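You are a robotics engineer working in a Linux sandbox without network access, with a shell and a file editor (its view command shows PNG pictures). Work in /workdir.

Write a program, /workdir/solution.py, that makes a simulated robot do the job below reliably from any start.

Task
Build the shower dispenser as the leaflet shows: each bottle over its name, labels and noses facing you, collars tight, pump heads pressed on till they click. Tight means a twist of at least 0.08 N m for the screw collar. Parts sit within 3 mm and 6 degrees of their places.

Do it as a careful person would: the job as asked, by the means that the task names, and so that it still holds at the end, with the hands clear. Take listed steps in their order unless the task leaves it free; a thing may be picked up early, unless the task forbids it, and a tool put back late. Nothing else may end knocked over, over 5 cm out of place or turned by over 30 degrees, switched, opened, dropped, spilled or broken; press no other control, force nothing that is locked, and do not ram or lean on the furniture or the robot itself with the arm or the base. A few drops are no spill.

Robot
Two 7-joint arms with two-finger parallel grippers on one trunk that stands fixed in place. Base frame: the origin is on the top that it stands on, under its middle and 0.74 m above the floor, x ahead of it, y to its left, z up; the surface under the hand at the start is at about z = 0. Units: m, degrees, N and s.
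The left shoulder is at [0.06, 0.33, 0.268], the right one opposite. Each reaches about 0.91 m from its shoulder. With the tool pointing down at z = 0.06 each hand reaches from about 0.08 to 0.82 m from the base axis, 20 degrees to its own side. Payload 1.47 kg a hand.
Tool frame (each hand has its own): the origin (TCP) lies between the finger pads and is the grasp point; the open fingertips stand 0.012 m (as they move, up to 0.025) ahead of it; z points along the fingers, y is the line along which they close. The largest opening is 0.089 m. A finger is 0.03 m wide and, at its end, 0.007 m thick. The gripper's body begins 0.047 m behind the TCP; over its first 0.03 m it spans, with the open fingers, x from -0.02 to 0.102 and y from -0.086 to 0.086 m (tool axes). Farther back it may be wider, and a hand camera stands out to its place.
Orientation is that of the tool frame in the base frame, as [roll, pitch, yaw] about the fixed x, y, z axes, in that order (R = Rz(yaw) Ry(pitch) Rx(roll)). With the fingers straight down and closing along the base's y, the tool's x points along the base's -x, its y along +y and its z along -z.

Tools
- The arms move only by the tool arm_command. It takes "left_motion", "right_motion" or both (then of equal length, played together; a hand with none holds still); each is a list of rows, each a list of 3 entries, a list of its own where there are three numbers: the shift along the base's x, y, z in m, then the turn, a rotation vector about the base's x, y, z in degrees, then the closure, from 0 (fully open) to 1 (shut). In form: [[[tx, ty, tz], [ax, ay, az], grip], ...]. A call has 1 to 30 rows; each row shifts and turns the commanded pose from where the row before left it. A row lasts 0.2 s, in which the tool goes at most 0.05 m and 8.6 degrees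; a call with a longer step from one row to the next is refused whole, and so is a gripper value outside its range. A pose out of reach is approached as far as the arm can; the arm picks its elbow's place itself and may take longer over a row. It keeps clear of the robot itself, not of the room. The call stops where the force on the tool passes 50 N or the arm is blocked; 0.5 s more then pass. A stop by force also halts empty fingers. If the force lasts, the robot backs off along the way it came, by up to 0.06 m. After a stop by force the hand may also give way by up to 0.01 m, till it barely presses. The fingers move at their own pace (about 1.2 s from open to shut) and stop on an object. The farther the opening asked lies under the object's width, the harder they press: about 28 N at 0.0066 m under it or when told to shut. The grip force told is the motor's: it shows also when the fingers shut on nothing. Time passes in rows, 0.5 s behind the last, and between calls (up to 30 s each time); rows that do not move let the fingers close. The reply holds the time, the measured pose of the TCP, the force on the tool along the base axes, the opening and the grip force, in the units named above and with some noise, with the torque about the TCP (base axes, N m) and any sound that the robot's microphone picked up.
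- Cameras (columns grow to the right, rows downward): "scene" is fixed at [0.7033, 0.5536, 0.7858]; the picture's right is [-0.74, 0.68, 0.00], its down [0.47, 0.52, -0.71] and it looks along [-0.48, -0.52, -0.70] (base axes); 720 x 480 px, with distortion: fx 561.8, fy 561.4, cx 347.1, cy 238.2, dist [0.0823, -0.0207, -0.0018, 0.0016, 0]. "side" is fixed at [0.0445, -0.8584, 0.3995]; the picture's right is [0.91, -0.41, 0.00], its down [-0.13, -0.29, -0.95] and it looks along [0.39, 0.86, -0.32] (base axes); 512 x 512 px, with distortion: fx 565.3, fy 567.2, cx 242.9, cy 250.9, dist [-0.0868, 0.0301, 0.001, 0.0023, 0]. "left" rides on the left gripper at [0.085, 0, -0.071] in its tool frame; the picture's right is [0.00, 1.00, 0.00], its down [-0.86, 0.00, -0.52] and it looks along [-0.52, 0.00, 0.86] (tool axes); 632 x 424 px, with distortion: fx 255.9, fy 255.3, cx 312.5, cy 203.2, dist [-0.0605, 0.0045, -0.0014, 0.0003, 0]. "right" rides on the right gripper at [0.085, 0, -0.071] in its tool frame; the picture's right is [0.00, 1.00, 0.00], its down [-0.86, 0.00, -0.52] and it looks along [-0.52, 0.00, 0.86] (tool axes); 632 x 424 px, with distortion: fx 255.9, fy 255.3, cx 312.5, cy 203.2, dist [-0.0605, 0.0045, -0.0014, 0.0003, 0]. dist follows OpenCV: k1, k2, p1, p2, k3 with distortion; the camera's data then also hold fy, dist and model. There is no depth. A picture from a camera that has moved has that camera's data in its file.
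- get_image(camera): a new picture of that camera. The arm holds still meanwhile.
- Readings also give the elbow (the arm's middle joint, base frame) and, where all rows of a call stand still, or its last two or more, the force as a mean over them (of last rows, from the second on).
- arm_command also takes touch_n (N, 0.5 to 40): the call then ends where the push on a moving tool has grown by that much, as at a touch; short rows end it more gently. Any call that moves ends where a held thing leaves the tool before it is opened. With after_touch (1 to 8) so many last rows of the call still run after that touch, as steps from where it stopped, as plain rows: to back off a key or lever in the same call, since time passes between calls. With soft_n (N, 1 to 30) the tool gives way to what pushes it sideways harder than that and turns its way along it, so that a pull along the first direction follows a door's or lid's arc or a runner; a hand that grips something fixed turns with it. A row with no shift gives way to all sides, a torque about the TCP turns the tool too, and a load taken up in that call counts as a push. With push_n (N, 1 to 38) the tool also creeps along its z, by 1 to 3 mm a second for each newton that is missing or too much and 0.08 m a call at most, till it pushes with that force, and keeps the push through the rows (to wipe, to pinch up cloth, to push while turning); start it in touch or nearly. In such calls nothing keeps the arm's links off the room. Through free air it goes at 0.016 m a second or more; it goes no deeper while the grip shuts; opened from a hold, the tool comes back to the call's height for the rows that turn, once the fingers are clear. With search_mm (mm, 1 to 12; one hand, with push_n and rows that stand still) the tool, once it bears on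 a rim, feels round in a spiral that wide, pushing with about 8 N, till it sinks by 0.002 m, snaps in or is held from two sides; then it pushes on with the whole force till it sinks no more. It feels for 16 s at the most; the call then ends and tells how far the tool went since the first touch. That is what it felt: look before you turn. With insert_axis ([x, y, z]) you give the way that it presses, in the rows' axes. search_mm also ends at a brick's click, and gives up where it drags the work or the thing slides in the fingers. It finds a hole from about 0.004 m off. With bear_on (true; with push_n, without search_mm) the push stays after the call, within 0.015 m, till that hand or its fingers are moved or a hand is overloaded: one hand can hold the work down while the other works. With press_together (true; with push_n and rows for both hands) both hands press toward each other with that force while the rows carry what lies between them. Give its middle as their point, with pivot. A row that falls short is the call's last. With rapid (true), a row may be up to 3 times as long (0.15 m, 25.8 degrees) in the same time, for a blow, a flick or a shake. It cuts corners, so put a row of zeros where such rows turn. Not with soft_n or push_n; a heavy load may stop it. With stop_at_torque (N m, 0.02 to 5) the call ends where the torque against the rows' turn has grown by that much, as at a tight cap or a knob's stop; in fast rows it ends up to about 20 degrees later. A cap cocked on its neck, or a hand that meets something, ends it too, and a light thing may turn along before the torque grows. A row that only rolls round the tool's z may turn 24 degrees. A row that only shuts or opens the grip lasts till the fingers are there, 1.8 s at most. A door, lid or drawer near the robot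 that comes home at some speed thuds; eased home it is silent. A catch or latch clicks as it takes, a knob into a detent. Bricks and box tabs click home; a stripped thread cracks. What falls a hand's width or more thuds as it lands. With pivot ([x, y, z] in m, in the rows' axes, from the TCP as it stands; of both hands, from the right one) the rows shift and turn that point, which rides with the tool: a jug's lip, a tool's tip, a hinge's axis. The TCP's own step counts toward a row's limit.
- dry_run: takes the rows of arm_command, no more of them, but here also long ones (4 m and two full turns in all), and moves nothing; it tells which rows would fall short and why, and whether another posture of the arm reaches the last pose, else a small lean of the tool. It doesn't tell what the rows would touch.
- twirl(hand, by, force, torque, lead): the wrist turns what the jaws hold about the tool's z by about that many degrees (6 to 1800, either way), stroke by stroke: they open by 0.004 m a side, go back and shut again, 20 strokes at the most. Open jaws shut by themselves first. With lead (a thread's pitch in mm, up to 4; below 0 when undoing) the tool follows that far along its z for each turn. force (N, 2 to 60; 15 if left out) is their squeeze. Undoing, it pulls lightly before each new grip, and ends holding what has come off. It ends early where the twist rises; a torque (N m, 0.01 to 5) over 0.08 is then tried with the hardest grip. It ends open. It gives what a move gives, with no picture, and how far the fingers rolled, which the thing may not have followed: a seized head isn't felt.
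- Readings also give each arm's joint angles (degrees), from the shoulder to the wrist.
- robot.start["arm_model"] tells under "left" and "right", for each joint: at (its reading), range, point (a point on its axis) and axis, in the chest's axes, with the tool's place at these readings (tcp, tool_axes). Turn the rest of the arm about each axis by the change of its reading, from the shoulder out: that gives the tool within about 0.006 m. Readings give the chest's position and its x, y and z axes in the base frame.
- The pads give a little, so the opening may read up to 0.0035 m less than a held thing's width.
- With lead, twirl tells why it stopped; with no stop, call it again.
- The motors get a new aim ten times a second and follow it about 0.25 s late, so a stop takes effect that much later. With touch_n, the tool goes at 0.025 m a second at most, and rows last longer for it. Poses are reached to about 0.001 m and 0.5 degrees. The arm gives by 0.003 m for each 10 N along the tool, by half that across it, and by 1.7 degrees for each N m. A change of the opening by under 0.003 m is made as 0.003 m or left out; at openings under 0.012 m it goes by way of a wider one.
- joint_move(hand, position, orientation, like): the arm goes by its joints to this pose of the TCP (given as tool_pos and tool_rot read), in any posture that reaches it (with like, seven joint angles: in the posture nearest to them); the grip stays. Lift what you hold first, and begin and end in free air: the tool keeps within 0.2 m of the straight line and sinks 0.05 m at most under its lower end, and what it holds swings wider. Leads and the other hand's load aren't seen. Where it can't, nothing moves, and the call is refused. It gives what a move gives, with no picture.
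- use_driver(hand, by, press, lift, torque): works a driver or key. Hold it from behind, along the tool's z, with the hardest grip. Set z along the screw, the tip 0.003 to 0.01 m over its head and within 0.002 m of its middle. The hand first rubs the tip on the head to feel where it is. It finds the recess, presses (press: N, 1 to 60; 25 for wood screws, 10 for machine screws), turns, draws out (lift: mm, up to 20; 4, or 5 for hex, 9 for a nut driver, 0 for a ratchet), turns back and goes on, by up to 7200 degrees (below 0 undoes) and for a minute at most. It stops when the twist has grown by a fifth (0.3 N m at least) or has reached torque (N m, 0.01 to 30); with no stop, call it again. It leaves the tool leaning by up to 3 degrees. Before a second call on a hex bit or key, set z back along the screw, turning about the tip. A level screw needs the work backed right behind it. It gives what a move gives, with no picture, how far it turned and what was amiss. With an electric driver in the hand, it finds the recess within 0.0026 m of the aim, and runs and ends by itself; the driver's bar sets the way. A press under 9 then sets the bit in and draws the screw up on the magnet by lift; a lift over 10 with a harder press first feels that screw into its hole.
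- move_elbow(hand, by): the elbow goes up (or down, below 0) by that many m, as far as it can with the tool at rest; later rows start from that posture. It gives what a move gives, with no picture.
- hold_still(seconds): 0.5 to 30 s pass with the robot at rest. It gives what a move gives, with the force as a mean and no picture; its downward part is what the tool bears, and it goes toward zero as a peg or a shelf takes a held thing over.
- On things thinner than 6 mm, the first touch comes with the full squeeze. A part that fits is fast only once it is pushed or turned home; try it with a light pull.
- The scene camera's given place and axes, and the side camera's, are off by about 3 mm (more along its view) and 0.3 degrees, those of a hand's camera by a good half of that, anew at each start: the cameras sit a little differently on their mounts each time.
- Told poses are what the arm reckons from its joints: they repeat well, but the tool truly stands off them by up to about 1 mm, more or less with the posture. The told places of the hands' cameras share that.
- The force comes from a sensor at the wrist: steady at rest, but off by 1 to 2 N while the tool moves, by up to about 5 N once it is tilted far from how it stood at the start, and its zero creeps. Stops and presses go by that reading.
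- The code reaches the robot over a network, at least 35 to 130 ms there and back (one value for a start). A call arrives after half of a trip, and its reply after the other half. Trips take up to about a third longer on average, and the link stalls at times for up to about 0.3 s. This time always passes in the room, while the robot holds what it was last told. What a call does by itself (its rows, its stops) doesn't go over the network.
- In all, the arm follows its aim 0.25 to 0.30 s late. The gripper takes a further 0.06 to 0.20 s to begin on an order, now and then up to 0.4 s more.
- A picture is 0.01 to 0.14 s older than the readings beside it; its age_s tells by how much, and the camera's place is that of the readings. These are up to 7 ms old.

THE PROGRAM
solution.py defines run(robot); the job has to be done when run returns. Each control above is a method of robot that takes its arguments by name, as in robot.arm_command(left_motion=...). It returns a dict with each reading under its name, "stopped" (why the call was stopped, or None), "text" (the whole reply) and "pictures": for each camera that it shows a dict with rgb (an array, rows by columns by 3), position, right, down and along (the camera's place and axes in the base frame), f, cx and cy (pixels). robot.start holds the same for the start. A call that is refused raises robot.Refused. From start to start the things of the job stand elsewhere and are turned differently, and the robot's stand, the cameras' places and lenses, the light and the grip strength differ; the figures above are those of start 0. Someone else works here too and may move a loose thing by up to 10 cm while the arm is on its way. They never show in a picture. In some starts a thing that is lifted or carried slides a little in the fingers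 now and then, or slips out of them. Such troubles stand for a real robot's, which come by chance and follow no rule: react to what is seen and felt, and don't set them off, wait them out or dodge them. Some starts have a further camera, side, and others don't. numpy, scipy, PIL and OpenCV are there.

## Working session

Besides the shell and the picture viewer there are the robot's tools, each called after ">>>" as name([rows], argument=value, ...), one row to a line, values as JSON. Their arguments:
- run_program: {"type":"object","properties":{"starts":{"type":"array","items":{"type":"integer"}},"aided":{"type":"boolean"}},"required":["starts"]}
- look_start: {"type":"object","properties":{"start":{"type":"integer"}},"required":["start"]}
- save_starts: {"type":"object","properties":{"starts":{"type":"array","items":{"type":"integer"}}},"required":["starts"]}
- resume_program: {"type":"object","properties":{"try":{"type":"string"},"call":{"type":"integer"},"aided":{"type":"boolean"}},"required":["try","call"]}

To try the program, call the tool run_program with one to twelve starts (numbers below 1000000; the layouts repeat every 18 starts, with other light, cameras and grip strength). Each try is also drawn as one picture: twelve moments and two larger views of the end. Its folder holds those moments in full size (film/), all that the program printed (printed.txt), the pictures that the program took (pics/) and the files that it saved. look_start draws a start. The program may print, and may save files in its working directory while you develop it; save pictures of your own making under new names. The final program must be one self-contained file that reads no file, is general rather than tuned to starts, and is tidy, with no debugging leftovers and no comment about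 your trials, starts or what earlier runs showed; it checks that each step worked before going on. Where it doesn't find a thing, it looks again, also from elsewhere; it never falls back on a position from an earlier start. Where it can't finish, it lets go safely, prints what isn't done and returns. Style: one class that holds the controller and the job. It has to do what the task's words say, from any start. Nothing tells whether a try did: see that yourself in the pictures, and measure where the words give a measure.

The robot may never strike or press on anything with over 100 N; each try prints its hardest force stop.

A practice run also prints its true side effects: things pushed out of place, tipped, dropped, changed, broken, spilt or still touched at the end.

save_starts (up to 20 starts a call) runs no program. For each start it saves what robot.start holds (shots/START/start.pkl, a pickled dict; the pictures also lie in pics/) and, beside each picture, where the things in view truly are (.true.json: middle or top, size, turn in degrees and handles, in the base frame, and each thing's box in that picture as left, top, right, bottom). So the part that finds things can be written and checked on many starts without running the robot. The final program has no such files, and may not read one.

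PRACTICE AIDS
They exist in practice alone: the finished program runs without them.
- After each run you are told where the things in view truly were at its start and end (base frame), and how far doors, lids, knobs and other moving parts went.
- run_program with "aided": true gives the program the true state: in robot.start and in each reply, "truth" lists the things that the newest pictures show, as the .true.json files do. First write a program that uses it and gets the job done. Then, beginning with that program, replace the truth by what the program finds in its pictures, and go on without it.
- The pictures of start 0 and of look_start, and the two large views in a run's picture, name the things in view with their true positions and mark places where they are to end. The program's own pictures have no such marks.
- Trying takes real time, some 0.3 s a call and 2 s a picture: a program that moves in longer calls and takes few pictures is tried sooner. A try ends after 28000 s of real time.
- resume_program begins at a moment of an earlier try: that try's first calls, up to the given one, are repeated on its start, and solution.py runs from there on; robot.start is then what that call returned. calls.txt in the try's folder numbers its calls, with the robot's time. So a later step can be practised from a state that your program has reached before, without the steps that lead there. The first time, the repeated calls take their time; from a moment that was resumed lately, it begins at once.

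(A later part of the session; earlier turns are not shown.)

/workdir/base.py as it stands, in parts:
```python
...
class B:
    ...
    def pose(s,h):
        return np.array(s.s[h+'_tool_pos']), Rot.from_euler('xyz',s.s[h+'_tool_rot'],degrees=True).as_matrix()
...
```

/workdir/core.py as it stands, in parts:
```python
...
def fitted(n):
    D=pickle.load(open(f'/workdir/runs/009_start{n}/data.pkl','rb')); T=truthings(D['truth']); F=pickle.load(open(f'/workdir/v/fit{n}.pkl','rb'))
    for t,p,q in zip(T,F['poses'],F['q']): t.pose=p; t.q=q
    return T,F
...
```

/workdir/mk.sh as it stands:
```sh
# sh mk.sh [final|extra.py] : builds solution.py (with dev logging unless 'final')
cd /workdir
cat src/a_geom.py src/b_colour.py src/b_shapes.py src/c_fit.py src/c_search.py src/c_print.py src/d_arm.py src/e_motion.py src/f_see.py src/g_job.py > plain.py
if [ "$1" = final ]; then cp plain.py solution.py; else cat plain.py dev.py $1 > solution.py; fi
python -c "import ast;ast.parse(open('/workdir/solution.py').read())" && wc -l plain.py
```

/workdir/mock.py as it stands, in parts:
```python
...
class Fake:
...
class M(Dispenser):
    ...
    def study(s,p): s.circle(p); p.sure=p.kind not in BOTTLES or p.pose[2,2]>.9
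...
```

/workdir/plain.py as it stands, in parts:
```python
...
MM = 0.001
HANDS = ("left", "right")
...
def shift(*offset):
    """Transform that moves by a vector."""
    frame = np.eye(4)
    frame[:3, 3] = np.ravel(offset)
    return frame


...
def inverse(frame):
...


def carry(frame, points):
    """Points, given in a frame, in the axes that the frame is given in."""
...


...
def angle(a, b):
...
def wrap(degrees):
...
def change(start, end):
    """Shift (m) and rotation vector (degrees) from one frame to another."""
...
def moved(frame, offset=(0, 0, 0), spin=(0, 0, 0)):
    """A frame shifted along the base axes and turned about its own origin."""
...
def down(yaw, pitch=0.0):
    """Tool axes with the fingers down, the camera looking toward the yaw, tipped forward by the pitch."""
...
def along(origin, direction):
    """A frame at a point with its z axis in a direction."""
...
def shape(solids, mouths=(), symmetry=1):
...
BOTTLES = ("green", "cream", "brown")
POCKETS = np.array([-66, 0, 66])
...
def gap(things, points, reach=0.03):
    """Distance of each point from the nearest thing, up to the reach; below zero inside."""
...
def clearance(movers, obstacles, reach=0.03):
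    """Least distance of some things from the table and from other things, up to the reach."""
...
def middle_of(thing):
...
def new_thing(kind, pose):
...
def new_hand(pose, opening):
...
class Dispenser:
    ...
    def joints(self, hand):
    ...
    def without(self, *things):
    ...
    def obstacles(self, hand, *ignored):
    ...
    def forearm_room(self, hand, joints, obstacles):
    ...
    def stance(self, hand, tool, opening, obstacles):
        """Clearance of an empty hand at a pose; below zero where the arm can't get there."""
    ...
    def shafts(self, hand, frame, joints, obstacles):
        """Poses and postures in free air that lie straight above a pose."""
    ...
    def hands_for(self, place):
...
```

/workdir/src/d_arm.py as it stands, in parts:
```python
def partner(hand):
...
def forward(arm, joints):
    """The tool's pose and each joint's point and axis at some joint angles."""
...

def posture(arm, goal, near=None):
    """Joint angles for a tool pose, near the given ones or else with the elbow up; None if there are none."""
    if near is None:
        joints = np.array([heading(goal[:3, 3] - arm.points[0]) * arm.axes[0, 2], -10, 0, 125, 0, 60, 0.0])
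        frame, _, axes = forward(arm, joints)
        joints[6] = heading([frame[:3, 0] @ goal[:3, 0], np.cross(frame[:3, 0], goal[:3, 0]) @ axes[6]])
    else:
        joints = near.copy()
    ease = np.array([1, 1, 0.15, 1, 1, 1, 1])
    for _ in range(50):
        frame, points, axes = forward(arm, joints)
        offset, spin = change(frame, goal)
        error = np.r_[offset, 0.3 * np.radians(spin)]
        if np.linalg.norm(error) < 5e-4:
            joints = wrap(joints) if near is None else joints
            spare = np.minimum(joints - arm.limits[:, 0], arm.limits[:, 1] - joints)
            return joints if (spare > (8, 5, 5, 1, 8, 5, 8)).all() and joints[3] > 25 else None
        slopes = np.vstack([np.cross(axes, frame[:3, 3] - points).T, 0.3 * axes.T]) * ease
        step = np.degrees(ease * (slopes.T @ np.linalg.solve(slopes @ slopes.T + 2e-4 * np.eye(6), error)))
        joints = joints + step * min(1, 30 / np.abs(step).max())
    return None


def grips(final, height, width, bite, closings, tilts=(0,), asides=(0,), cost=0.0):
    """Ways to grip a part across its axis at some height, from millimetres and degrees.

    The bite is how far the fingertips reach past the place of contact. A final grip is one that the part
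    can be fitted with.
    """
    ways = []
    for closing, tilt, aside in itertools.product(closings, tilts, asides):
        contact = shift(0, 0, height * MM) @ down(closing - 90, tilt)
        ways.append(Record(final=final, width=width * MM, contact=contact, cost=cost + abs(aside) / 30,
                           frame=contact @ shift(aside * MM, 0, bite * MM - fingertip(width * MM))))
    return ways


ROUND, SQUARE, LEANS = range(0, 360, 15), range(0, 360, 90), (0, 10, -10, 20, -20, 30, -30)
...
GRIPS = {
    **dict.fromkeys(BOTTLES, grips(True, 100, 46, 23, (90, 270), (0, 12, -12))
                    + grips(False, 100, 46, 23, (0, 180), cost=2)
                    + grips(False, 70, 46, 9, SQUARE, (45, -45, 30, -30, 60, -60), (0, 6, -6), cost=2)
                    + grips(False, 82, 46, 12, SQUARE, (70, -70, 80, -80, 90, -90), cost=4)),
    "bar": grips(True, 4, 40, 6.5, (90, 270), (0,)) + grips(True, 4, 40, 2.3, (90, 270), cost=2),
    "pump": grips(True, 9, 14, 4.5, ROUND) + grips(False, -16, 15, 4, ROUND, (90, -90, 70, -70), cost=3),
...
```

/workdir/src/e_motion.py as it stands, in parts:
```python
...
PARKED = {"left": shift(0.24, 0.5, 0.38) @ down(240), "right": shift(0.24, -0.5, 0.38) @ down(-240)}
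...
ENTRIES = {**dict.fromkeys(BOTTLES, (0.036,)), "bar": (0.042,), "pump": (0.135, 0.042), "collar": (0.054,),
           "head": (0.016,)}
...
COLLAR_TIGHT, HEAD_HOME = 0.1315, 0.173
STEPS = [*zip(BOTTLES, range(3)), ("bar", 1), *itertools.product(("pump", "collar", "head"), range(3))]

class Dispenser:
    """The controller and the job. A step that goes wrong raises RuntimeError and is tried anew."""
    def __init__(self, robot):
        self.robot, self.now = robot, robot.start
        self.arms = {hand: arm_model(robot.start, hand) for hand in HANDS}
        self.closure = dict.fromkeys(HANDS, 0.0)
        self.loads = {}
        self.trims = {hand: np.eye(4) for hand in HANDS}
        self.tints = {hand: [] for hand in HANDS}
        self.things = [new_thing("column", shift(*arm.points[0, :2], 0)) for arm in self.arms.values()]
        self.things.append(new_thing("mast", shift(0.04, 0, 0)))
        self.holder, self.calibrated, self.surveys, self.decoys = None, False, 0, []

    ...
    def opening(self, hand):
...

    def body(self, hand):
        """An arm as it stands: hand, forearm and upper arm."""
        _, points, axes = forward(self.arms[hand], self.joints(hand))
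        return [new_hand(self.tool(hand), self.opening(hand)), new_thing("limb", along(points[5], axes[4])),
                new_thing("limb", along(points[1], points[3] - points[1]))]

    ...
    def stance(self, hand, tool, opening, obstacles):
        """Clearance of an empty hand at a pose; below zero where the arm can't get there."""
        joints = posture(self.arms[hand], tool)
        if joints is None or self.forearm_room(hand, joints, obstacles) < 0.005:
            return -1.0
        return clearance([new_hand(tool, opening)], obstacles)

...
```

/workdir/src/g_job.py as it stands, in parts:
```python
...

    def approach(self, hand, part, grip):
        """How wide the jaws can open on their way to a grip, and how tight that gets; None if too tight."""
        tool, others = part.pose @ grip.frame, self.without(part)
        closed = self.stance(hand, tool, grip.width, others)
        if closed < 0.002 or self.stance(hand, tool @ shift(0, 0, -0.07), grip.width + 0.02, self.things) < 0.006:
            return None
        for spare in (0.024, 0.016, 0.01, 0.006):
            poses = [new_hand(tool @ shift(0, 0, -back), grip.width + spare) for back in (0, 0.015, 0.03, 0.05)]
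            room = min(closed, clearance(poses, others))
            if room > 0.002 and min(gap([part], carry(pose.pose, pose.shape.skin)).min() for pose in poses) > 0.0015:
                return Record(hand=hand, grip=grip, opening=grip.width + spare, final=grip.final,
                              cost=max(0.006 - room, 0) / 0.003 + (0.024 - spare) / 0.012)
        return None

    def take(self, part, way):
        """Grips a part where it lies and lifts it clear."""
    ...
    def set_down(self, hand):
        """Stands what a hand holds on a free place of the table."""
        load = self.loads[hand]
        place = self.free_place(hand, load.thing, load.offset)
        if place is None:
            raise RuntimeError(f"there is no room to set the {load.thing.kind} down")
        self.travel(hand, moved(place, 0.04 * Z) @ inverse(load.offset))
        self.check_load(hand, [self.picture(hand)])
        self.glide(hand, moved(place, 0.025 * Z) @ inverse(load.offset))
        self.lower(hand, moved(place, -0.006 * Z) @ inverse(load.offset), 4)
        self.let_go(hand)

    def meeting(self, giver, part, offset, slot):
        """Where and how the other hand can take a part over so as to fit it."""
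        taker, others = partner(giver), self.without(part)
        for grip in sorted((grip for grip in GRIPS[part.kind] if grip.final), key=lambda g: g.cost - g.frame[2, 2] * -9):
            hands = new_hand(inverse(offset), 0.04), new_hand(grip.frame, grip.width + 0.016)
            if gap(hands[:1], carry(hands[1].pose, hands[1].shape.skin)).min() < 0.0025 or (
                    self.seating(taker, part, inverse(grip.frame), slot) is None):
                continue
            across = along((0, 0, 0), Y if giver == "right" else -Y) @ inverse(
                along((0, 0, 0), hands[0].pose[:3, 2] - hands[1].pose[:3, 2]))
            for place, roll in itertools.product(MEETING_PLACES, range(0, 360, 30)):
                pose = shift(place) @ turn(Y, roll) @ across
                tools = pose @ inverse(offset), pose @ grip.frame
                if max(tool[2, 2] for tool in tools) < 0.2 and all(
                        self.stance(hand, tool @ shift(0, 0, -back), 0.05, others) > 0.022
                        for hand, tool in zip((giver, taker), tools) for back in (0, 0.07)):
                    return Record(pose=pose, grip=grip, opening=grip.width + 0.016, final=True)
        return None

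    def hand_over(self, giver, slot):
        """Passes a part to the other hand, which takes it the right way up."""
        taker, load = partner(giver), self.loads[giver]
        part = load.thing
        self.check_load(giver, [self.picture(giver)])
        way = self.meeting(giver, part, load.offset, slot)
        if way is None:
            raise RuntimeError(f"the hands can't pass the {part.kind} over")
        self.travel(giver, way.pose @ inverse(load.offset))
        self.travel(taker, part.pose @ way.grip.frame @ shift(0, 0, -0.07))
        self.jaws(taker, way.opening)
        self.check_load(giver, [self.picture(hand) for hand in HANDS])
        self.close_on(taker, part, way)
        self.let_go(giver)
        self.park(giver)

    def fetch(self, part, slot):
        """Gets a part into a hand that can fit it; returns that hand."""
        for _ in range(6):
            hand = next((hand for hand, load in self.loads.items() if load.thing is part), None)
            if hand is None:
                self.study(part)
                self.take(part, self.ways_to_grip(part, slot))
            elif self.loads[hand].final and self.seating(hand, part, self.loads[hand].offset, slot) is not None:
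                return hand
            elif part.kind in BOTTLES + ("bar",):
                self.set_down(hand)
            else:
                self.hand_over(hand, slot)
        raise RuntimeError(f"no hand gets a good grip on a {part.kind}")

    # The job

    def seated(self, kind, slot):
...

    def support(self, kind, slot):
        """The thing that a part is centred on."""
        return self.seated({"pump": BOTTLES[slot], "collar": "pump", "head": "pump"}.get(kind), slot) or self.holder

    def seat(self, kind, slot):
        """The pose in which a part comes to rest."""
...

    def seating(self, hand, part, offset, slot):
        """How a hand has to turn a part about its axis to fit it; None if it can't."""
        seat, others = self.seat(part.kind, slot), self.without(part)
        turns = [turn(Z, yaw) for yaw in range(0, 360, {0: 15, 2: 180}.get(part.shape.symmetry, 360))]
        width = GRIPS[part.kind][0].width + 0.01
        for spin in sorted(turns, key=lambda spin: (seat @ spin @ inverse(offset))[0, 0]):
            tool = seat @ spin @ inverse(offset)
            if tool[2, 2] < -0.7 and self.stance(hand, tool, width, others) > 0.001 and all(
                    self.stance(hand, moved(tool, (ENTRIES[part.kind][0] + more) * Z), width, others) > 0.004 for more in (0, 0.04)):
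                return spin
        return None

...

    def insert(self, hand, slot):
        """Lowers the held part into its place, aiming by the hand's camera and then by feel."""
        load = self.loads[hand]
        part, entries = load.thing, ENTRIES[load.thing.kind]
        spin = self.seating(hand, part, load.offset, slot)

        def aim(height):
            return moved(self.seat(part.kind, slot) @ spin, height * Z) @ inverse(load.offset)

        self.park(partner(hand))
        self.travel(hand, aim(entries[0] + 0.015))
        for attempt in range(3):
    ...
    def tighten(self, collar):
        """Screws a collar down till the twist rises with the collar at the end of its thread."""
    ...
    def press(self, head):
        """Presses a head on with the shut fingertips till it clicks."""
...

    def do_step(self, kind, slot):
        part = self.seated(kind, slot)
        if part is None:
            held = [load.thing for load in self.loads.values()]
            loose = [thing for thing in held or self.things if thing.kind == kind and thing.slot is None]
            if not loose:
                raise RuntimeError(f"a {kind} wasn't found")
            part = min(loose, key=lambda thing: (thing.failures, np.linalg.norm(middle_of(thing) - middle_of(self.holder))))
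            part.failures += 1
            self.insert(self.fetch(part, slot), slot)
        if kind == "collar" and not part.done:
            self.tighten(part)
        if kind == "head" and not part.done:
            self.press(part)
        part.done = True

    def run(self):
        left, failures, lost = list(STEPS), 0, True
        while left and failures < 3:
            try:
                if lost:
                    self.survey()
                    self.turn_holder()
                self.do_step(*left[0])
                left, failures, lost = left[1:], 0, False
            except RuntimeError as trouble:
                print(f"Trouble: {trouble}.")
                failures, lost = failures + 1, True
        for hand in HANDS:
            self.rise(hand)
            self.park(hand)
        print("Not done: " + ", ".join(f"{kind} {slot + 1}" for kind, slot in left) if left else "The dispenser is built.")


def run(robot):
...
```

```bash
cd /workdir && cat > t1.py <<'E'
from mock import *
import collections,warnings; warnings.simplefilter('ignore')
def why(m,p,slot):
    print('  part',p.kind,middle_of(p)*1e3,'z',p.pose[:3,2]*10,'near',[(t.kind,round(clearance([Record(shape=p.shape,pose=moved(p.pose,.0*Z))],[t],.05)*1e3)) for t in m.without(p) if 0 ] )
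    o=m.without(p)
    for h in m.hands_for(middle_of(p)):
        rows=[]
        for g in GRIPS[p.kind]:
            tool=p.pose@g.frame
            if angle(tool[:3,2],-Z)>=62: continue
            j=posture(m.arms[h],tool)
            if j is None: rows.append((-9,'ik')); continue
            H=new_hand(tool,g.width+.006); sk=carry(tool,H.shape.skin)
            c=min([(sk[:,2].min(),'table')]+[(min(gap([t],sk).min(),gap([H],carry(t.pose,t.shape.skin)).min()),t.kind) for t in o])
            f=m.forearm_room(h,j,o)
            w=m.approach(h,p,g); nxt=''
            if w: nxt='seat' if g.final and m.seating(h,p,inverse(g.frame),slot) is not None else 'noseat'
            rows.append((round(c[0]*1e3,1),c[1],f'fin{int(g.final)} t{angle(tool[:3,2],-Z):.0f} f{f*1e3:.0f} back{m.stance(h,tool@shift(0,0,-.07),g.width+.02,m.things)*1e3:.0f} {nxt}'))
        print('  ',h,len(rows),'ik',sum(r[1]=='ik' for r in rows),sorted([r for r in rows if r[1]!='ik'],reverse=True)[:4])
class W(M):
    def ways_to_grip(s,p,slot):
        try: return M.ways_to_grip(s,p,slot)
        except RuntimeError: why(s,p,slot); raise
    def travel(s,h,goal,needed=True):
        try: return M.travel(s,h,goal,needed)
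        except RuntimeError:
            j=posture(s.arms[h],goal); ob=s.obstacles(h); print('  travel',h,s.tool(h)[:3,3]*1e3,s.joints(h),goal[:3,3]*1e3,j,[x[0] for x in s.shafts(h,s.tool(h),s.joints(h),ob)],j is not None and [x[0] for x in s.shafts(h,goal,j,ob)]); raise
for n in map(int,sys.argv[1:]):
    m=W(Fake()); m.T=fitted(n)[0]; m.say=''; t0=time.time()
    try: m.run()
    except SystemError: pass
    print(n,m.say,f'sim {m.robot.t:.0f} cpu {time.time()-t0:.0f}',flush=True)
E
(python t1.py 22 23 28 29 33 > /tmp/a 2>&1) & (python t1.py 24 30 31 35 > /tmp/b 2>&1); wait; cat /tmp/a /tmp/b | sed 's/np.float64//g;s/ near \[\]//' | cut -c1-330
```

```text
  part cream [456.4 287.1  22.9] z [ 7.9 -6.1  0. ]
   left 24 ik 0 [((-12.1), 'brown', 'fin0 t60 f-29 back-1000 '), ((-14.1), 'brown', 'fin0 t60 f-24 back-1000 '), ((-16.1), 'brown', 'fin0 t60 f-19 back-1000 '), ((-16.2), 'brown', 'fin0 t0 f30 back-3 ')]
   right 24 ik 24 []
Trouble: there is no way to grip a cream.
22  Hl2/2 grL0 sim 265 cpu 4
  travel right [264.5 326.6  62. ] [ 73.3  54.7   0.   62.4  -2.   62.5 -15.4] [311.1  25.1 199.4] [ 54.7  -4.7   0.  127.1  -0.   57.6 -35.3] [(0.0), (0.04)] [(0.0), (0.04), (0.08), (0.12), (0.16), (0.2), (0.24), (0.28)]
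Trouble: the right arm finds no free way.
23  Hl17/17 grL0 crL0 brL0 baR2 sim 408 cpu 5
  part green [475.  165.2  23.1] z [ 8.9  4.6 -0. ]
   left 24 ik 0 [((-7.6), 'brown', 'fin0 t45 f30 back16 '), ((-7.6), 'brown', 'fin0 t45 f30 back16 '), ((-7.6), 'brown', 'fin0 t30 f30 back30 '), ((-7.6), 'brown', 'fin0 t30 f30 back23 ')]
   right 24 ik 20 [((-7.6), 'brown', 'fin0 t0 f30 back30 '), ((-7.7), 'brown', 'fin0 t0 f30 back29 '), ((-7.8), 'brown', 'fin0 t10 f30 back24 '), ((-7.8), 'brown', 'fin0 t10 f30 back22 ')]
Trouble: there is no way to grip a green.
28  sim 152 cpu 3
  part bar [215.4 390.6  20. ] z [-0.2  0.  10. ]
   left 4 ik 4 []
   right 4 ik 4 []
Trouble: there is no way to grip a bar.
29  Hl7/7 grL10*[12s] grL0 crL1 brL0 sim 435 cpu 18
  part bar [215.  340.2  19.9] z [-0.2  0.  10. ]
   left 4 ik 4 []
   right 4 ik 2 [((10.1), 'bottle board', 'fin1 t1 f30 back5 '), ((6.0), 'bottle board', 'fin1 t1 f30 back5 ')]
Trouble: there is no way to grip a bar.
33  grL0 crL0 brL0 sim 341 cpu 4
  part collar [ 391.6 -431.7   17.3] z [-0.1 -4.8  8.8]
   right 300 ik 34 [((6.8), 'table', 'fin1 t29 f-38 back30 '), ((5.8), 'pump board', 'fin1 t48 f-78 back-1000 '), ((5.7), 'pump board', 'fin1 t28 f-46 back20 '), ((5.7), 'pump board', 'fin1 t28 f-46 back20 ')]
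   left 300 ik 262 [((-1.2), 'pump board', 'fin0 t43 f30 back-4 '), ((-2.2), 'table', 'fin0 t47 f30 back23 '), ((-3.8), 'table', 'fin0 t43 f30 back-5 '), ((-4.6), 'table', 'fin0 t53 f30 back-24 ')]
Trouble: there is no way to grip a collar.
24  Hl13/13 grL0 crL0 brL7* brL0 baL0 puR1 puR0 puR0 coL2 coL2 sim 1003 cpu 19
  part collar [ 385.6 -464.3   19.5] z [ 0.  -0.3 10. ]
   right 240 ik 18 [((9.4), 'pump board', 'fin1 t21 f-55 back30 '), ((8.4), 'pump board', 'fin1 t20 f-62 back-1000 '), ((8.2), 'pump board', 'fin1 t19 f-91 back-1000 '), ((7.5), 'pump board', 'fin1 t30 f-55 back-1000 ')]
   left 240 ik 240 []
Trouble: there is no way to grip a collar.
30  Hl24/24 grL0 crL0 brL0 baL0 puR1 puR1 puR1 coL2 coL3 sim 973 cpu 19
  part collar [310.5 -79.1  17.5] z [0.  4.9 8.7]
   right 306 ik 25 [((-0.1), 'pump board', 'fin0 t43 f-80 back-1000 '), ((-0.7), 'pump board', 'fin0 t41 f-79 back-1000 '), ((-1.0), 'pump board', 'fin0 t42 f-78 back-1000 '), ((-1.2), 'table', 'fin0 t45 f-182 back-1000 ')]
   left 306 ik 43 [((-0.1), 'pump board', 'fin0 t43 f30 back1 '), ((-0.7), 'pump board', 'fin0 t41 f30 back19 '), ((-1.0), 'pump board', 'fin0 t42 f30 back30 '), ((-1.2), 'table', 'fin0 t45 f30 back-13 ')]
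Trouble: there is no way to grip a collar.
31  Hl16/16 grL0 crL0 brL0 baL0 puR1 puR0 puR0 sim 664 cpu 14
  part collar [ 381.4 -381.    17.3] z [-0.2 -5.   8.7]
   right 312 ik 32 [((9.1), 'table', 'fin1 t40 f-61 back30 '), ((9.1), 'table', 'fin1 t40 f-61 back30 '), ((9.1), 'pump board', 'fin1 t30 f-45 back30 '), ((8.0), 'pump board', 'fin1 t30 f-45 back30 ')]
   left 312 ik 255 [((-0.2), 'pump board', 'fin0 t42 f25 back4 '), ((-0.3), 'pump board', 'fin0 t62 f-19 back3 '), ((-2.6), 'table', 'fin0 t47 f30 back30 '), ((-4.0), 'pump board', 'fin0 t42 f25 back4 ')]
Trouble: there is no way to grip a collar.
35  Hl4/4 grL0 crL0 brL0 baL0 puR1 puR0 puR1 coL3 coL2 sim 933 cpu 19
```

```bash
cd /workdir && python - <<'E'
s=open('src/e_motion.py').read()
s=s.replace('new_thing("limb", along(points[5], axes[4]))','forearm(points, axes)')
open('src/e_motion.py','w').write(s)
s=open('src/d_arm.py').read()
s=s.replace('''def posture(''','''def forearm(points, axes):
    return new_thing("limb", along(points[5], axes[4] * (axes[4] @ (points[3] - points[5]))))


def posture(''')
open('src/d_arm.py','w').write(s)
E
sh mk.sh; cat > t2.py <<'E'
from mock import *
m=M(Fake()); arm=m.arms['left']; rng=np.random.default_rng(0)
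def ik(goal,j):
    for _ in range(80):
        frame,points,axes=forward(arm,j); o,s=change(frame,goal); e=np.r_[o,.3*np.radians(s)]
        if np.linalg.norm(e)<5e-4: return wrap(j)
        S=np.vstack([np.cross(axes,frame[:3,3]-points).T,.3*axes.T]); st=np.degrees(S.T@np.linalg.solve(S@S.T+2e-4*np.eye(6),e)); j=j+st*min(1,30/abs(st).max())
for r in (.12,.14,.16,.18,.2,.22):
    for z in (.04,.1,.2,.3): print(r,z,posture(arm,shift(.06+r,.33,z)@down(90)),end=' ')
    print()
g=shift(.215,.34,.037)@down(90); out=[]
for i in range(60):
    j=ik(g,rng.uniform(arm.limits[:,0],arm.limits[:,1]))
    if j is not None and (j>arm.limits[:,0]).all() and (j<arm.limits[:,1]).all() and abs(j[0])<120: out.append(np.r_[j.round(),forward(arm,j)[1][3]*1e3])
print(np.array(sorted(out,key=lambda j:abs(j[2])))[:10].round())
for n in (22,28):
    print(n,[(t.kind,middle_of(t)*1e3,t.pose[:3,2]*10) for t in fitted(n)[0] if t.kind in BOTTLES])
E
python t2.py | sed 's/array//g'
```

```text
1584 plain.py
0.12 0.04 None 0.12 0.1 None 0.12 0.2 [ -0.  -86.7  -0.  171.3  -0.   95.4 -90. ] 0.12 0.3 [ -0.  -75.7  -0.  152.2  -0.  103.5 -90. ] 
0.14 0.04 None 0.14 0.1 None 0.14 0.2 [ -0.  -79.8  -0.  170.2  -0.   89.6 -90. ] 0.14 0.3 [ -0.  -71.2  -0.  151.4  -0.   99.8 -90. ] 
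0.16 0.04 None 0.16 0.1 None 0.16 0.2 [ -0.  -72.9  -0.  168.7  -0.   84.2 -90. ] 0.16 0.3 [ -0.  -66.7  -0.  150.5  -0.   96.2 -90. ] 
0.18 0.04 None 0.18 0.1 None 0.18 0.2 [ -0.  -66.2  -0.  166.9  -0.   79.3 -90. ] 0.18 0.3 [ -0.  -62.   -0.  149.1  -0.   92.9 -90. ] 
0.2 0.04 None 0.2 0.1 [ -0.  -51.2  -0.  178.5  -0.   52.7 -90. ] 0.2 0.2 [ -0.  -59.8  -0.  164.8  -0.   75.  -90. ] 0.2 0.3 [ -0.  -57.4  -0.  147.6  -0.   89.8 -90. ] 
0.22 0.04 [ -0.  -26.6  -0.  178.8  -0.   27.8 -90. ] 0.22 0.1 [ -0.  -43.4  -0.  175.2  -0.   48.2 -90. ] 0.22 0.2 [ -0.  -53.8  -0.  162.6  -0.   71.2 -90. ] 0.22 0.3 [ -0.  -52.9  -0.  145.8  -0.   87.1 -90. ] 
[[ -58.  -10.   47.  163. -163.  -25.   62.   84.  297.  563.]
 [  75.  -21.  -62.  166.  141.  -30.  140.   83.  421.  551.]
 [  84.  -32.  -67.  169.  127.  -38.  158.   93.  473.  527.]
 [ -94.  -38.   69.  170. -122.  -42.    9.  121.  171.  512.]
 [-104.  -69.   79.  174. -104.  -70.   -7.  173.   81.  385.]
 [-104.  -69.   79.  174. -104.  -70.   -7.  173.   81.  385.]
 [-106.  -89.   84.  175.  -96.  -89.  -11.  192.   64.  281.]
 [  75.   81.  -98.  175.  -99.  -82.  -10.  187.   66.  321.]
 [ -89.   49.  108.  172.  114.  -51.  172.  115.  538.  474.]
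 [  87.   35. -112.  170. -124.  -39.   12.  115.  183.  521.]]
22 [('green', ([377.1, 131.5,  75.4]), ([-0., -0., 10.])), ('cream', ([456.4, 287.1,  22.9]), ([ 7.9, -6.1,  0. ])), ('brown', ([442. , 213.3,  67.2]), ([-0.,  0., 10.]))]
28 [('green', ([475. , 165.2,  23.1]), ([ 8.9,  4.6, -0. ])), ('cream', ([360.5, 267.3,  75.3]), ([-0., -0., 10.])), ('brown', ([485. , 233.5,  20.7]), ([ 8.9,  4.5, -0.6]))]
```

```bash
cd /workdir && python - <<'E'
s=open('src/d_arm.py').read()
s=s.replace("asides=(0,), cost=0.0):","asides=(0,), places=(0,), cost=0.0):")
s=s.replace('''    for closing, tilt, aside in itertools.product(closings, tilts, asides):
        contact = shift(0, 0, height * MM) @ down(closing - 90, tilt)
        ways.append(Record(final=final, width=width * MM, contact=contact, cost=cost + abs(aside) / 30,''','''    for closing, tilt, aside, x in itertools.product(closings, tilts, asides, places):
        contact = shift(x * MM, 0, height * MM) @ down(closing - 90, tilt)
        ways.append(Record(final=final, width=width * MM, contact=contact, cost=cost + abs(aside + x) / 30,''')
s=s.replace('''    "bar": grips(True, 4, 40, 6.5, (90, 270), (0,)) + grips(True, 4, 40, 2.3, (90, 270), cost=2),''',
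'''    "bar": sum((grips(True, 4, 40, bite, (90, 270), tilts, places=POCKETS, cost=cost) for bite, tilts, cost in (
        (6.5, (0,), 0), (4.5, (10, -10), 0), (2.3, LEANS[:5], 0.5), (0, (30, -30), 0.5), (-2, (38, -38), 1))), []),''')
s=s.replace('''                    + grips(False, 70, 46, 9, SQUARE, (45, -45, 30, -30, 60, -60), (0, 6, -6), cost=2)
''','''                    + sum((grips(False, height, 46, bite, SQUARE, (45, -45, 60, -60, 30, -30), cost=2 + cost)
                           for height, bite, cost in ((70, 9, 0), (85, 6, 0.5), (55, 6, 0.5), (80, -6, 1.5), (50, -6, 2))), [])
''')
open('src/d_arm.py','w').write(s)

s=open('src/e_motion.py').read()
s=s.replace('''STEPS = [*zip(BOTTLES, range(3)), ("bar", 1), *itertools.product(("pump", "collar", "head"), range(3))]''','''STEPS = [BOTTLES] * 3 + [("bar",)] + [("pump",)] * 3 + [("collar",)] * 3 + [("head",)] * 3''')
s=s.replace('''    def body(self, hand):
        """An arm as it stands: hand, forearm and upper arm."""
        _, points, axes = forward(self.arms[hand], self.joints(hand))
        return [new_hand(self.tool(hand), self.opening(hand)), forearm(points, axes),
''','''    def body(self, hand, tool=None):
        """An arm as it stands, or at a tool pose: hand, forearm and upper arm."""
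        _, points, axes = forward(self.arms[hand], self.joints(hand) if tool is None else posture(self.arms[hand], tool))
        return [new_hand(self.tool(hand) if tool is None else tool, self.opening(hand)), forearm(points, axes),
''')
s=s.replace('''        joints = posture(self.arms[hand], tool)
        if joints is None or self.forearm_room''','''        joints, obstacles = posture(self.arms[hand], tool), obstacles + self.parked[partner(hand)]
        if joints is None or self.forearm_room''')
s=s.replace('''        self.holder, self.calibrated''','''        self.parked = {hand: self.body(hand, PARKED[hand]) for hand in HANDS}
        self.holder, self.calibrated''')
open('src/e_motion.py','w').write(s)

s=open('src/g_job.py').read()
a=s.index('    def ways_to_grip'); b=s.index('    def approach')
s=s[:a]+'''    def way_to_grip(self, part):
        """The best way to take up a part, if there is any: best so that it can be fitted at once."""
        options, best = [], None
        for rank, hand in enumerate(self.hands_for(middle_of(part))):
            for grip in GRIPS[part.kind]:
                tool = part.pose @ grip.frame
                tilt, final = angle(tool[:3, 2], -Z), grip.final and part.sure
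                if tilt < 62:
                    options.append((grip.cost + 2.5 * rank + tilt / 25 + 3 * abs(tool[2, 1]) + 4 * (not final), hand, grip))
        for cost, hand, grip in sorted(options, key=lambda option: option[0]):
            if best and best.cost <= cost:
                break
            way, offset = self.approach(hand, part, grip), inverse(grip.frame)
            if way is None or (best and best.cost <= cost + way.cost):
                continue
            way.cost, way.final = cost + way.cost, grip.final and part.sure
            if way.final:
                onward = self.seating(hand, part, offset)
            else:
                onward = (self.free_place if part.kind in BOTTLES else self.meeting)(hand, part, offset)
            best = best if onward is None else way
        return best

'''+s[b:]
s=s.replace('''        if closed < 0.002 or self.stance(hand, tool @ shift(0, 0, -0.07), grip.width + 0.02, self.things) < 0.006:
            return None
''','''        if closed < 0.002 or any(self.stance(hand, moved(tool @ shift(0, 0, -0.07), rise * Z), grip.width + 0.02, self.things)
                                 < 0.005 + 0.1 * rise for rise in (0, 0.14)):
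            return None
''')
s=s.replace("opening=grip.width + spare, final=grip.final,","opening=grip.width + spare,")
s=s.replace("def meeting(self, giver, part, offset, slot)","def meeting(self, giver, part, offset)").replace("inverse(grip.frame), slot) is None","inverse(grip.frame)) is None")
s=s.replace("def hand_over(self, giver, slot)","def hand_over(self, giver)").replace("load.offset, slot)","load.offset)")
a=s.index('    def fetch'); b=s.index('    # The job')
s=s[:a]+'''    def pick_up(self, kinds):
        """Takes up one of the loose parts of some kinds, first those that stand and lie near."""
        loose = [thing for thing in self.things if thing.kind in kinds and thing.slot is None]
        for part in sorted(loose, key=lambda thing: 9 * thing.failures - (thing.pose[2, 2] > 0.9)
                           + np.linalg.norm(middle_of(thing) - middle_of(self.holder))):
            part.failures += 1
            self.study(part)
            way = self.way_to_grip(part)
            if way:
                self.take(part, way)
                part.failures -= 1
                return
        raise RuntimeError(f"there is no {'way to grip a' if loose else 'loose'} {' or '.join(kinds)}")

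    def fetch(self, kinds):
        """Gets a part of some kinds into a hand that can fit it; returns that hand."""
        for _ in range(8):
            hand, load = next(iter(self.loads.items()), (None, None))
            if hand is None:
                self.pick_up(kinds)
            elif load.final and self.seating(hand, load.thing, load.offset) is not None:
                return hand
            elif load.thing.kind in BOTTLES + ("bar",):
                self.set_down(hand)
            else:
                self.hand_over(hand)
        raise RuntimeError(f"no hand gets a good grip on a {' or '.join(kinds)}")

'''+s[b:]
s=s.replace('''    def support(''','''    def slot_for(self, kind):
        if kind in BOTTLES:
            return BOTTLES.index(kind)
        return 1 if kind == "bar" else next(slot for slot in range(3) if self.seated(kind, slot) is None)

    def support(''')
s=s.replace("def seating(self, hand, part, offset, slot)","def seating(self, hand, part, offset)").replace("seat, others = self.seat(part.kind, slot), self.without(part)","seat, others = self.seat(part.kind, self.slot_for(part.kind)), self.without(part)")
s=s.replace("def insert(self, hand, slot)","def insert(self, hand)").replace("part, entries = load.thing, ENTRIES[load.thing.kind]","part, entries, slot = load.thing, ENTRIES[load.thing.kind], self.slot_for(load.thing.kind)")
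a=s.index('    def do_step'); b=s.index('    def run(self)')
s=s[:a]+'''    def do_step(self, kinds):
        """Fits one more part of some kinds."""
        part = next((thing for thing in self.things if thing.slot is not None and not thing.done), None)
        if part is None:
            hand = self.fetch(kinds)
            part = self.loads[hand].thing
            self.insert(hand)
        if part.kind == "collar":
            self.tighten(part)
        if part.kind == "head" and not part.done:
            self.press(part)
        part.done = True

'''+s[b:]
s=s.replace("self.do_step(*left[0])","self.do_step(left[0])").replace('''", ".join(f"{kind} {slot + 1}" for kind, slot in left)''','''", ".join("bottle" if kinds is BOTTLES else kinds[0] for kinds in left)''')
open('src/g_job.py','w').write(s)
for f in ('dev.py','mock.py','t1.py'):
    s=open(f).read().replace('ways_to_grip','way_to_grip').replace('(s,p,slot)','(s,p)').replace(',slot)',')')
    s=s.replace('''w=Dispenser.way_to_grip(s,p); s.say+=f" {p.kind[:2]}{w.hand[0].upper()}{w.cost:.0f}"+('' if w.final else '*')+''','''w=Dispenser.way_to_grip(s,p); s.say+=(f" {p.kind[:2]}{w.hand[0].upper()}{w.cost:.0f}"+('' if w.final else '*') if w else f' {p.kind[:2]}NONE')+''')
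    s=s.replace('''        try: return M.way_to_grip(s,p)
        except RuntimeError: why(s,p); raise''','''        w=M.way_to_grip(s,p)
        if not w: why(s,p)
        return w''').replace("[:4])","[:3])")
    open(f,'w').write(s)
E
sh mk.sh; cat > m.sh <<'E'
(python t1.py 22 23 28 29 33 > /tmp/a 2>&1) & (python t1.py 24 30 31 32 35 > /tmp/b 2>&1); wait; cat /tmp/a /tmp/b | sed 's/np.float64//g;s/ near \[\]//' | grep -v "is built" | cut -c1-270
E
sh m.sh
```

```text
1597 plain.py
   (glide out of reach) right [ 310.2 -335.7   79.9] [ -4.  -39.   -0.3 180.   12.5  29.4 134.4]
   (glide out of reach) right [ 310.6 -335.5   77.9] [ -4.  -39.   -0.3 180.   12.5  29.4 134.4]
   (glide out of reach) right [ 310.9 -335.3   76. ] [ -4.  -39.   -0.3 180.   12.5  29.4 134.4]
   (glide out of reach) right [ 311.3 -335.2   74. ] [ -4.  -39.   -0.3 180.   12.5  29.4 134.4]
   (glide out of reach) right [ 311.7 -335.    72. ] [ -4.  -39.   -0.3 180.   12.5  29.4 134.4]
   (glide out of reach) right [ 312.  -334.8   70.1] [ -4.  -39.   -0.3 180.   12.5  29.4 134.4]
   (glide out of reach) right [ 312.4 -334.6   68.1] [ -4.  -39.   -0.3 180.   12.5  29.4 134.4]
   (glide out of reach) right [ 312.8 -334.4   66.2] [ -4.  -39.   -0.3 180.   12.5  29.4 134.4]
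   (glide out of reach) right [ 313.1 -334.2   64.2] [ -4.  -39.   -0.3 180.   12.5  29.4 134.4]
   (glide out of reach) right [ 313.5 -334.    62.3] [ -4.  -39.   -0.3 180.   12.5  29.4 134.4]
   (glide out of reach) right [ 313.9 -333.8   60.3] [ -4.  -39.   -0.3 180.   12.5  29.4 134.4]
   (glide out of reach) right [ 314.2 -333.6   58.3] [ -4.  -39.   -0.3 180.   12.5  29.4 134.4]
   (glide out of reach) right [ 314.6 -333.4   56.4] [ -4.  -39.   -0.3 180.   12.5  29.4 134.4]
22  Hr2/2 grL0 brL0 crL7* crL0 baL1 puR1 puR0 puR0 coR3 coR1 coR1 heR0 heR0 heR8* sim 1324 cpu 17
  part head [ 198.5 -337.4   10.8] z [-9.8  1.8  0.8]
   right 144 ik 61 [((3.6), 'table', 'fin0 t25 f30 back20 '), ((1.5), 'table', 'fin0 t27 f30 back30 '), ((1.5), 'table', 'fin0 t27 f30 back-11 ')]
   left 144 ik 59 [((4.1), 'pump board', 'fin0 t6 f30 back10 '), ((3.1), 'table', 'fin0 t12 f30 back29 noseat'), ((1.5), 'table', 'fin0 t27 f30 back30 ')]
Trouble: there is no way to grip a head.
23  Hr17/17 grL0 crL0 brL0 baL2 puR1 puR0 puR0 coR1 coR1 coR2 heR0 heR0 heNONE sim 1213 cpu 19
  part green [475.  165.2  23.1] z [ 8.9  4.6 -0. ]
   left 36 ik 0 [((-4.4), 'brown', 'fin0 t30 f30 back30 '), ((-4.4), 'brown', 'fin0 t30 f30 back30 '), ((-4.9), 'brown', 'fin0 t30 f30 back28 ')]
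   right 36 ik 32 [((-7.6), 'brown', 'fin0 t0 f30 back30 '), ((-7.7), 'brown', 'fin0 t0 f30 back29 '), ((-7.8), 'brown', 'fin0 t10 f30 back24 ')]
  part head [ 274.7 -287.7   11.1] z [-0.4  0.  10. ]
   right 44 ik 18 [((-0.0), 'pump board', 'fin1 t30 f30 back21 '), ((-0.6), 'pump board', 'fin1 t20 f30 back25 '), ((-0.9), 'bar', 'fin1 t30 f30 back21 ')]
   left 44 ik 16 [((-2.5), 'bar', 'fin1 t11 f30 back30 '), ((-3.2), 'pump board', 'fin1 t21 f30 back-1000 '), ((-3.2), 'bar', 'fin1 t9 f30 back20 ')]
  part head [ 274.7 -287.7   11.1] z [-0.4  0.  10. ]
   right 44 ik 18 [((-0.0), 'pump board', 'fin1 t30 f30 back21 '), ((-0.6), 'pump board', 'fin1 t20 f30 back25 '), ((-0.9), 'bar', 'fin1 t30 f30 back21 ')]
   left 44 ik 16 [((-2.5), 'bar', 'fin1 t11 f30 back30 '), ((-3.2), 'pump board', 'fin1 t21 f30 back-1000 '), ((-3.2), 'bar', 'fin1 t9 f30 back20 ')]
Trouble: there is no way to grip a head.
28  crL0 grNONE brL10* brL0 grL7* grL0 baL0 puR0 puR0 puR1 coR3 coR1 coL4 heNONE heR0 heR0 heNONE sim 1297 cpu 21
29  Hl7/7 brL2 crL1 grL10*[4s] grL0 baL2 puR0 puR0 puR0 coR1 coR2 coR2 heR1 heR1 heR1 sim 1323 cpu 21
  travel left [ 284.9 -146.1   67.4] [ 74.6  26.9   0.3 111.2 -38.4  52.7 -56.4] [230.5 112.  245. ] [ 72.2 -52.2   1.2 160.3 -30.5  66.2 -94.6] [(0.12), (0.16), (0.2), (0.24), (0.28)] [(0.0), (0.04), (0.08), (0.12), (0.16), (0.2), (0.24), (0.28)]
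Trouble: the left arm finds no free way.
33  brL0 grL0 crL0 baL2 puR1 puR1 puR0 coL4 sim 641 cpu 10
  part head [ 242.3 -330.2    7.8] z [-7.4 -6.2  2.6]
   right 152 ik 38 [((-0.0), 'table', 'fin0 t20 f30 back30 '), ((-1.2), 'table', 'fin0 t37 f30 back12 '), ((-1.5), 'pump board', 'fin0 t16 f30 back30 ')]
   left 152 ik 62 [((0.8), 'pump board', 'fin0 t14 f30 back11 '), ((0.8), 'pump board', 'fin0 t14 f30 back11 '), ((0.1), 'table', 'fin0 t14 f30 back3 ')]
Trouble: there is no way to grip a head.
24  Hr13/13 grL0 crL0 brL7* brL0 baL0 puR1 puR0 puR0 coR1 coR1 coR2 heR1 heR0 heNONE sim 1260 cpu 17
  part head [ 373.8 -314.8   18.3] z [-0.   0.6 10. ]
   right 44 ik 0 [((2.3), 'pump board', 'fin1 t22 f30 back-5 '), ((0.9), 'pump board', 'fin1 t33 f30 back-1 '), ((0.7), 'pump board', 'fin1 t32 f30 back1 ')]
   left 44 ik 22 [((2.3), 'pump board', 'fin1 t22 f-1 back-5 '), ((0.9), 'pump board', 'fin1 t33 f-10 back-1000 '), ((0.7), 'pump board', 'fin1 t32 f-7 back1 ')]
  part head [ 373.8 -314.8   18.3] z [-0.   0.6 10. ]
   right 44 ik 0 [((2.3), 'pump board', 'fin1 t22 f30 back-5 '), ((0.9), 'pump board', 'fin1 t33 f30 back-1 '), ((0.7), 'pump board', 'fin1 t32 f30 back1 ')]
   left 44 ik 22 [((2.3), 'pump board', 'fin1 t22 f-1 back-5 '), ((0.9), 'pump board', 'fin1 t33 f-10 back-1000 '), ((0.7), 'pump board', 'fin1 t32 f-7 back1 ')]
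Trouble: there is no way to grip a head.
30  Hr24/24 grL0 brL0 crL0 baL0 puR1 puR1 puR1 coR1 coR1 coR1 heL4 heNONE heR7* heNONE sim 1263 cpu 19
  part collar [310.5 -79.1  17.5] z [0.  4.9 8.7]
   right 306 ik 25 [((-0.1), 'pump board', 'fin0 t43 f30 back1 '), ((-0.7), 'pump board', 'fin0 t41 f30 back19 '), ((-1.0), 'pump board', 'fin0 t42 f30 back30 ')]
   left 306 ik 43 [((-0.1), 'pump board', 'fin0 t43 f30 back1 '), ((-0.7), 'pump board', 'fin0 t41 f30 back19 '), ((-1.0), 'pump board', 'fin0 t42 f30 back30 ')]
Trouble: there is no way to grip a collar.
31  Hl16/16 grL0 crL0 brL0 baL0 puR1 puR0 puR0 coR1 coR1 coNONE sim 954 cpu 21
32  Hr15/15 crL0 grL7* grL0 brL8* brL0 baL0 puR0 puR0 puR0 coR3 coR1 coR1 heR1 heR0 heR0 sim 1382 cpu 23
35  Hr4/4 crL0 brL0 grL0 baL0 puR1 puR0 puR1 coR2 coR1 coR2 heR0 heR0 heR7* sim 1273 cpu 14
```

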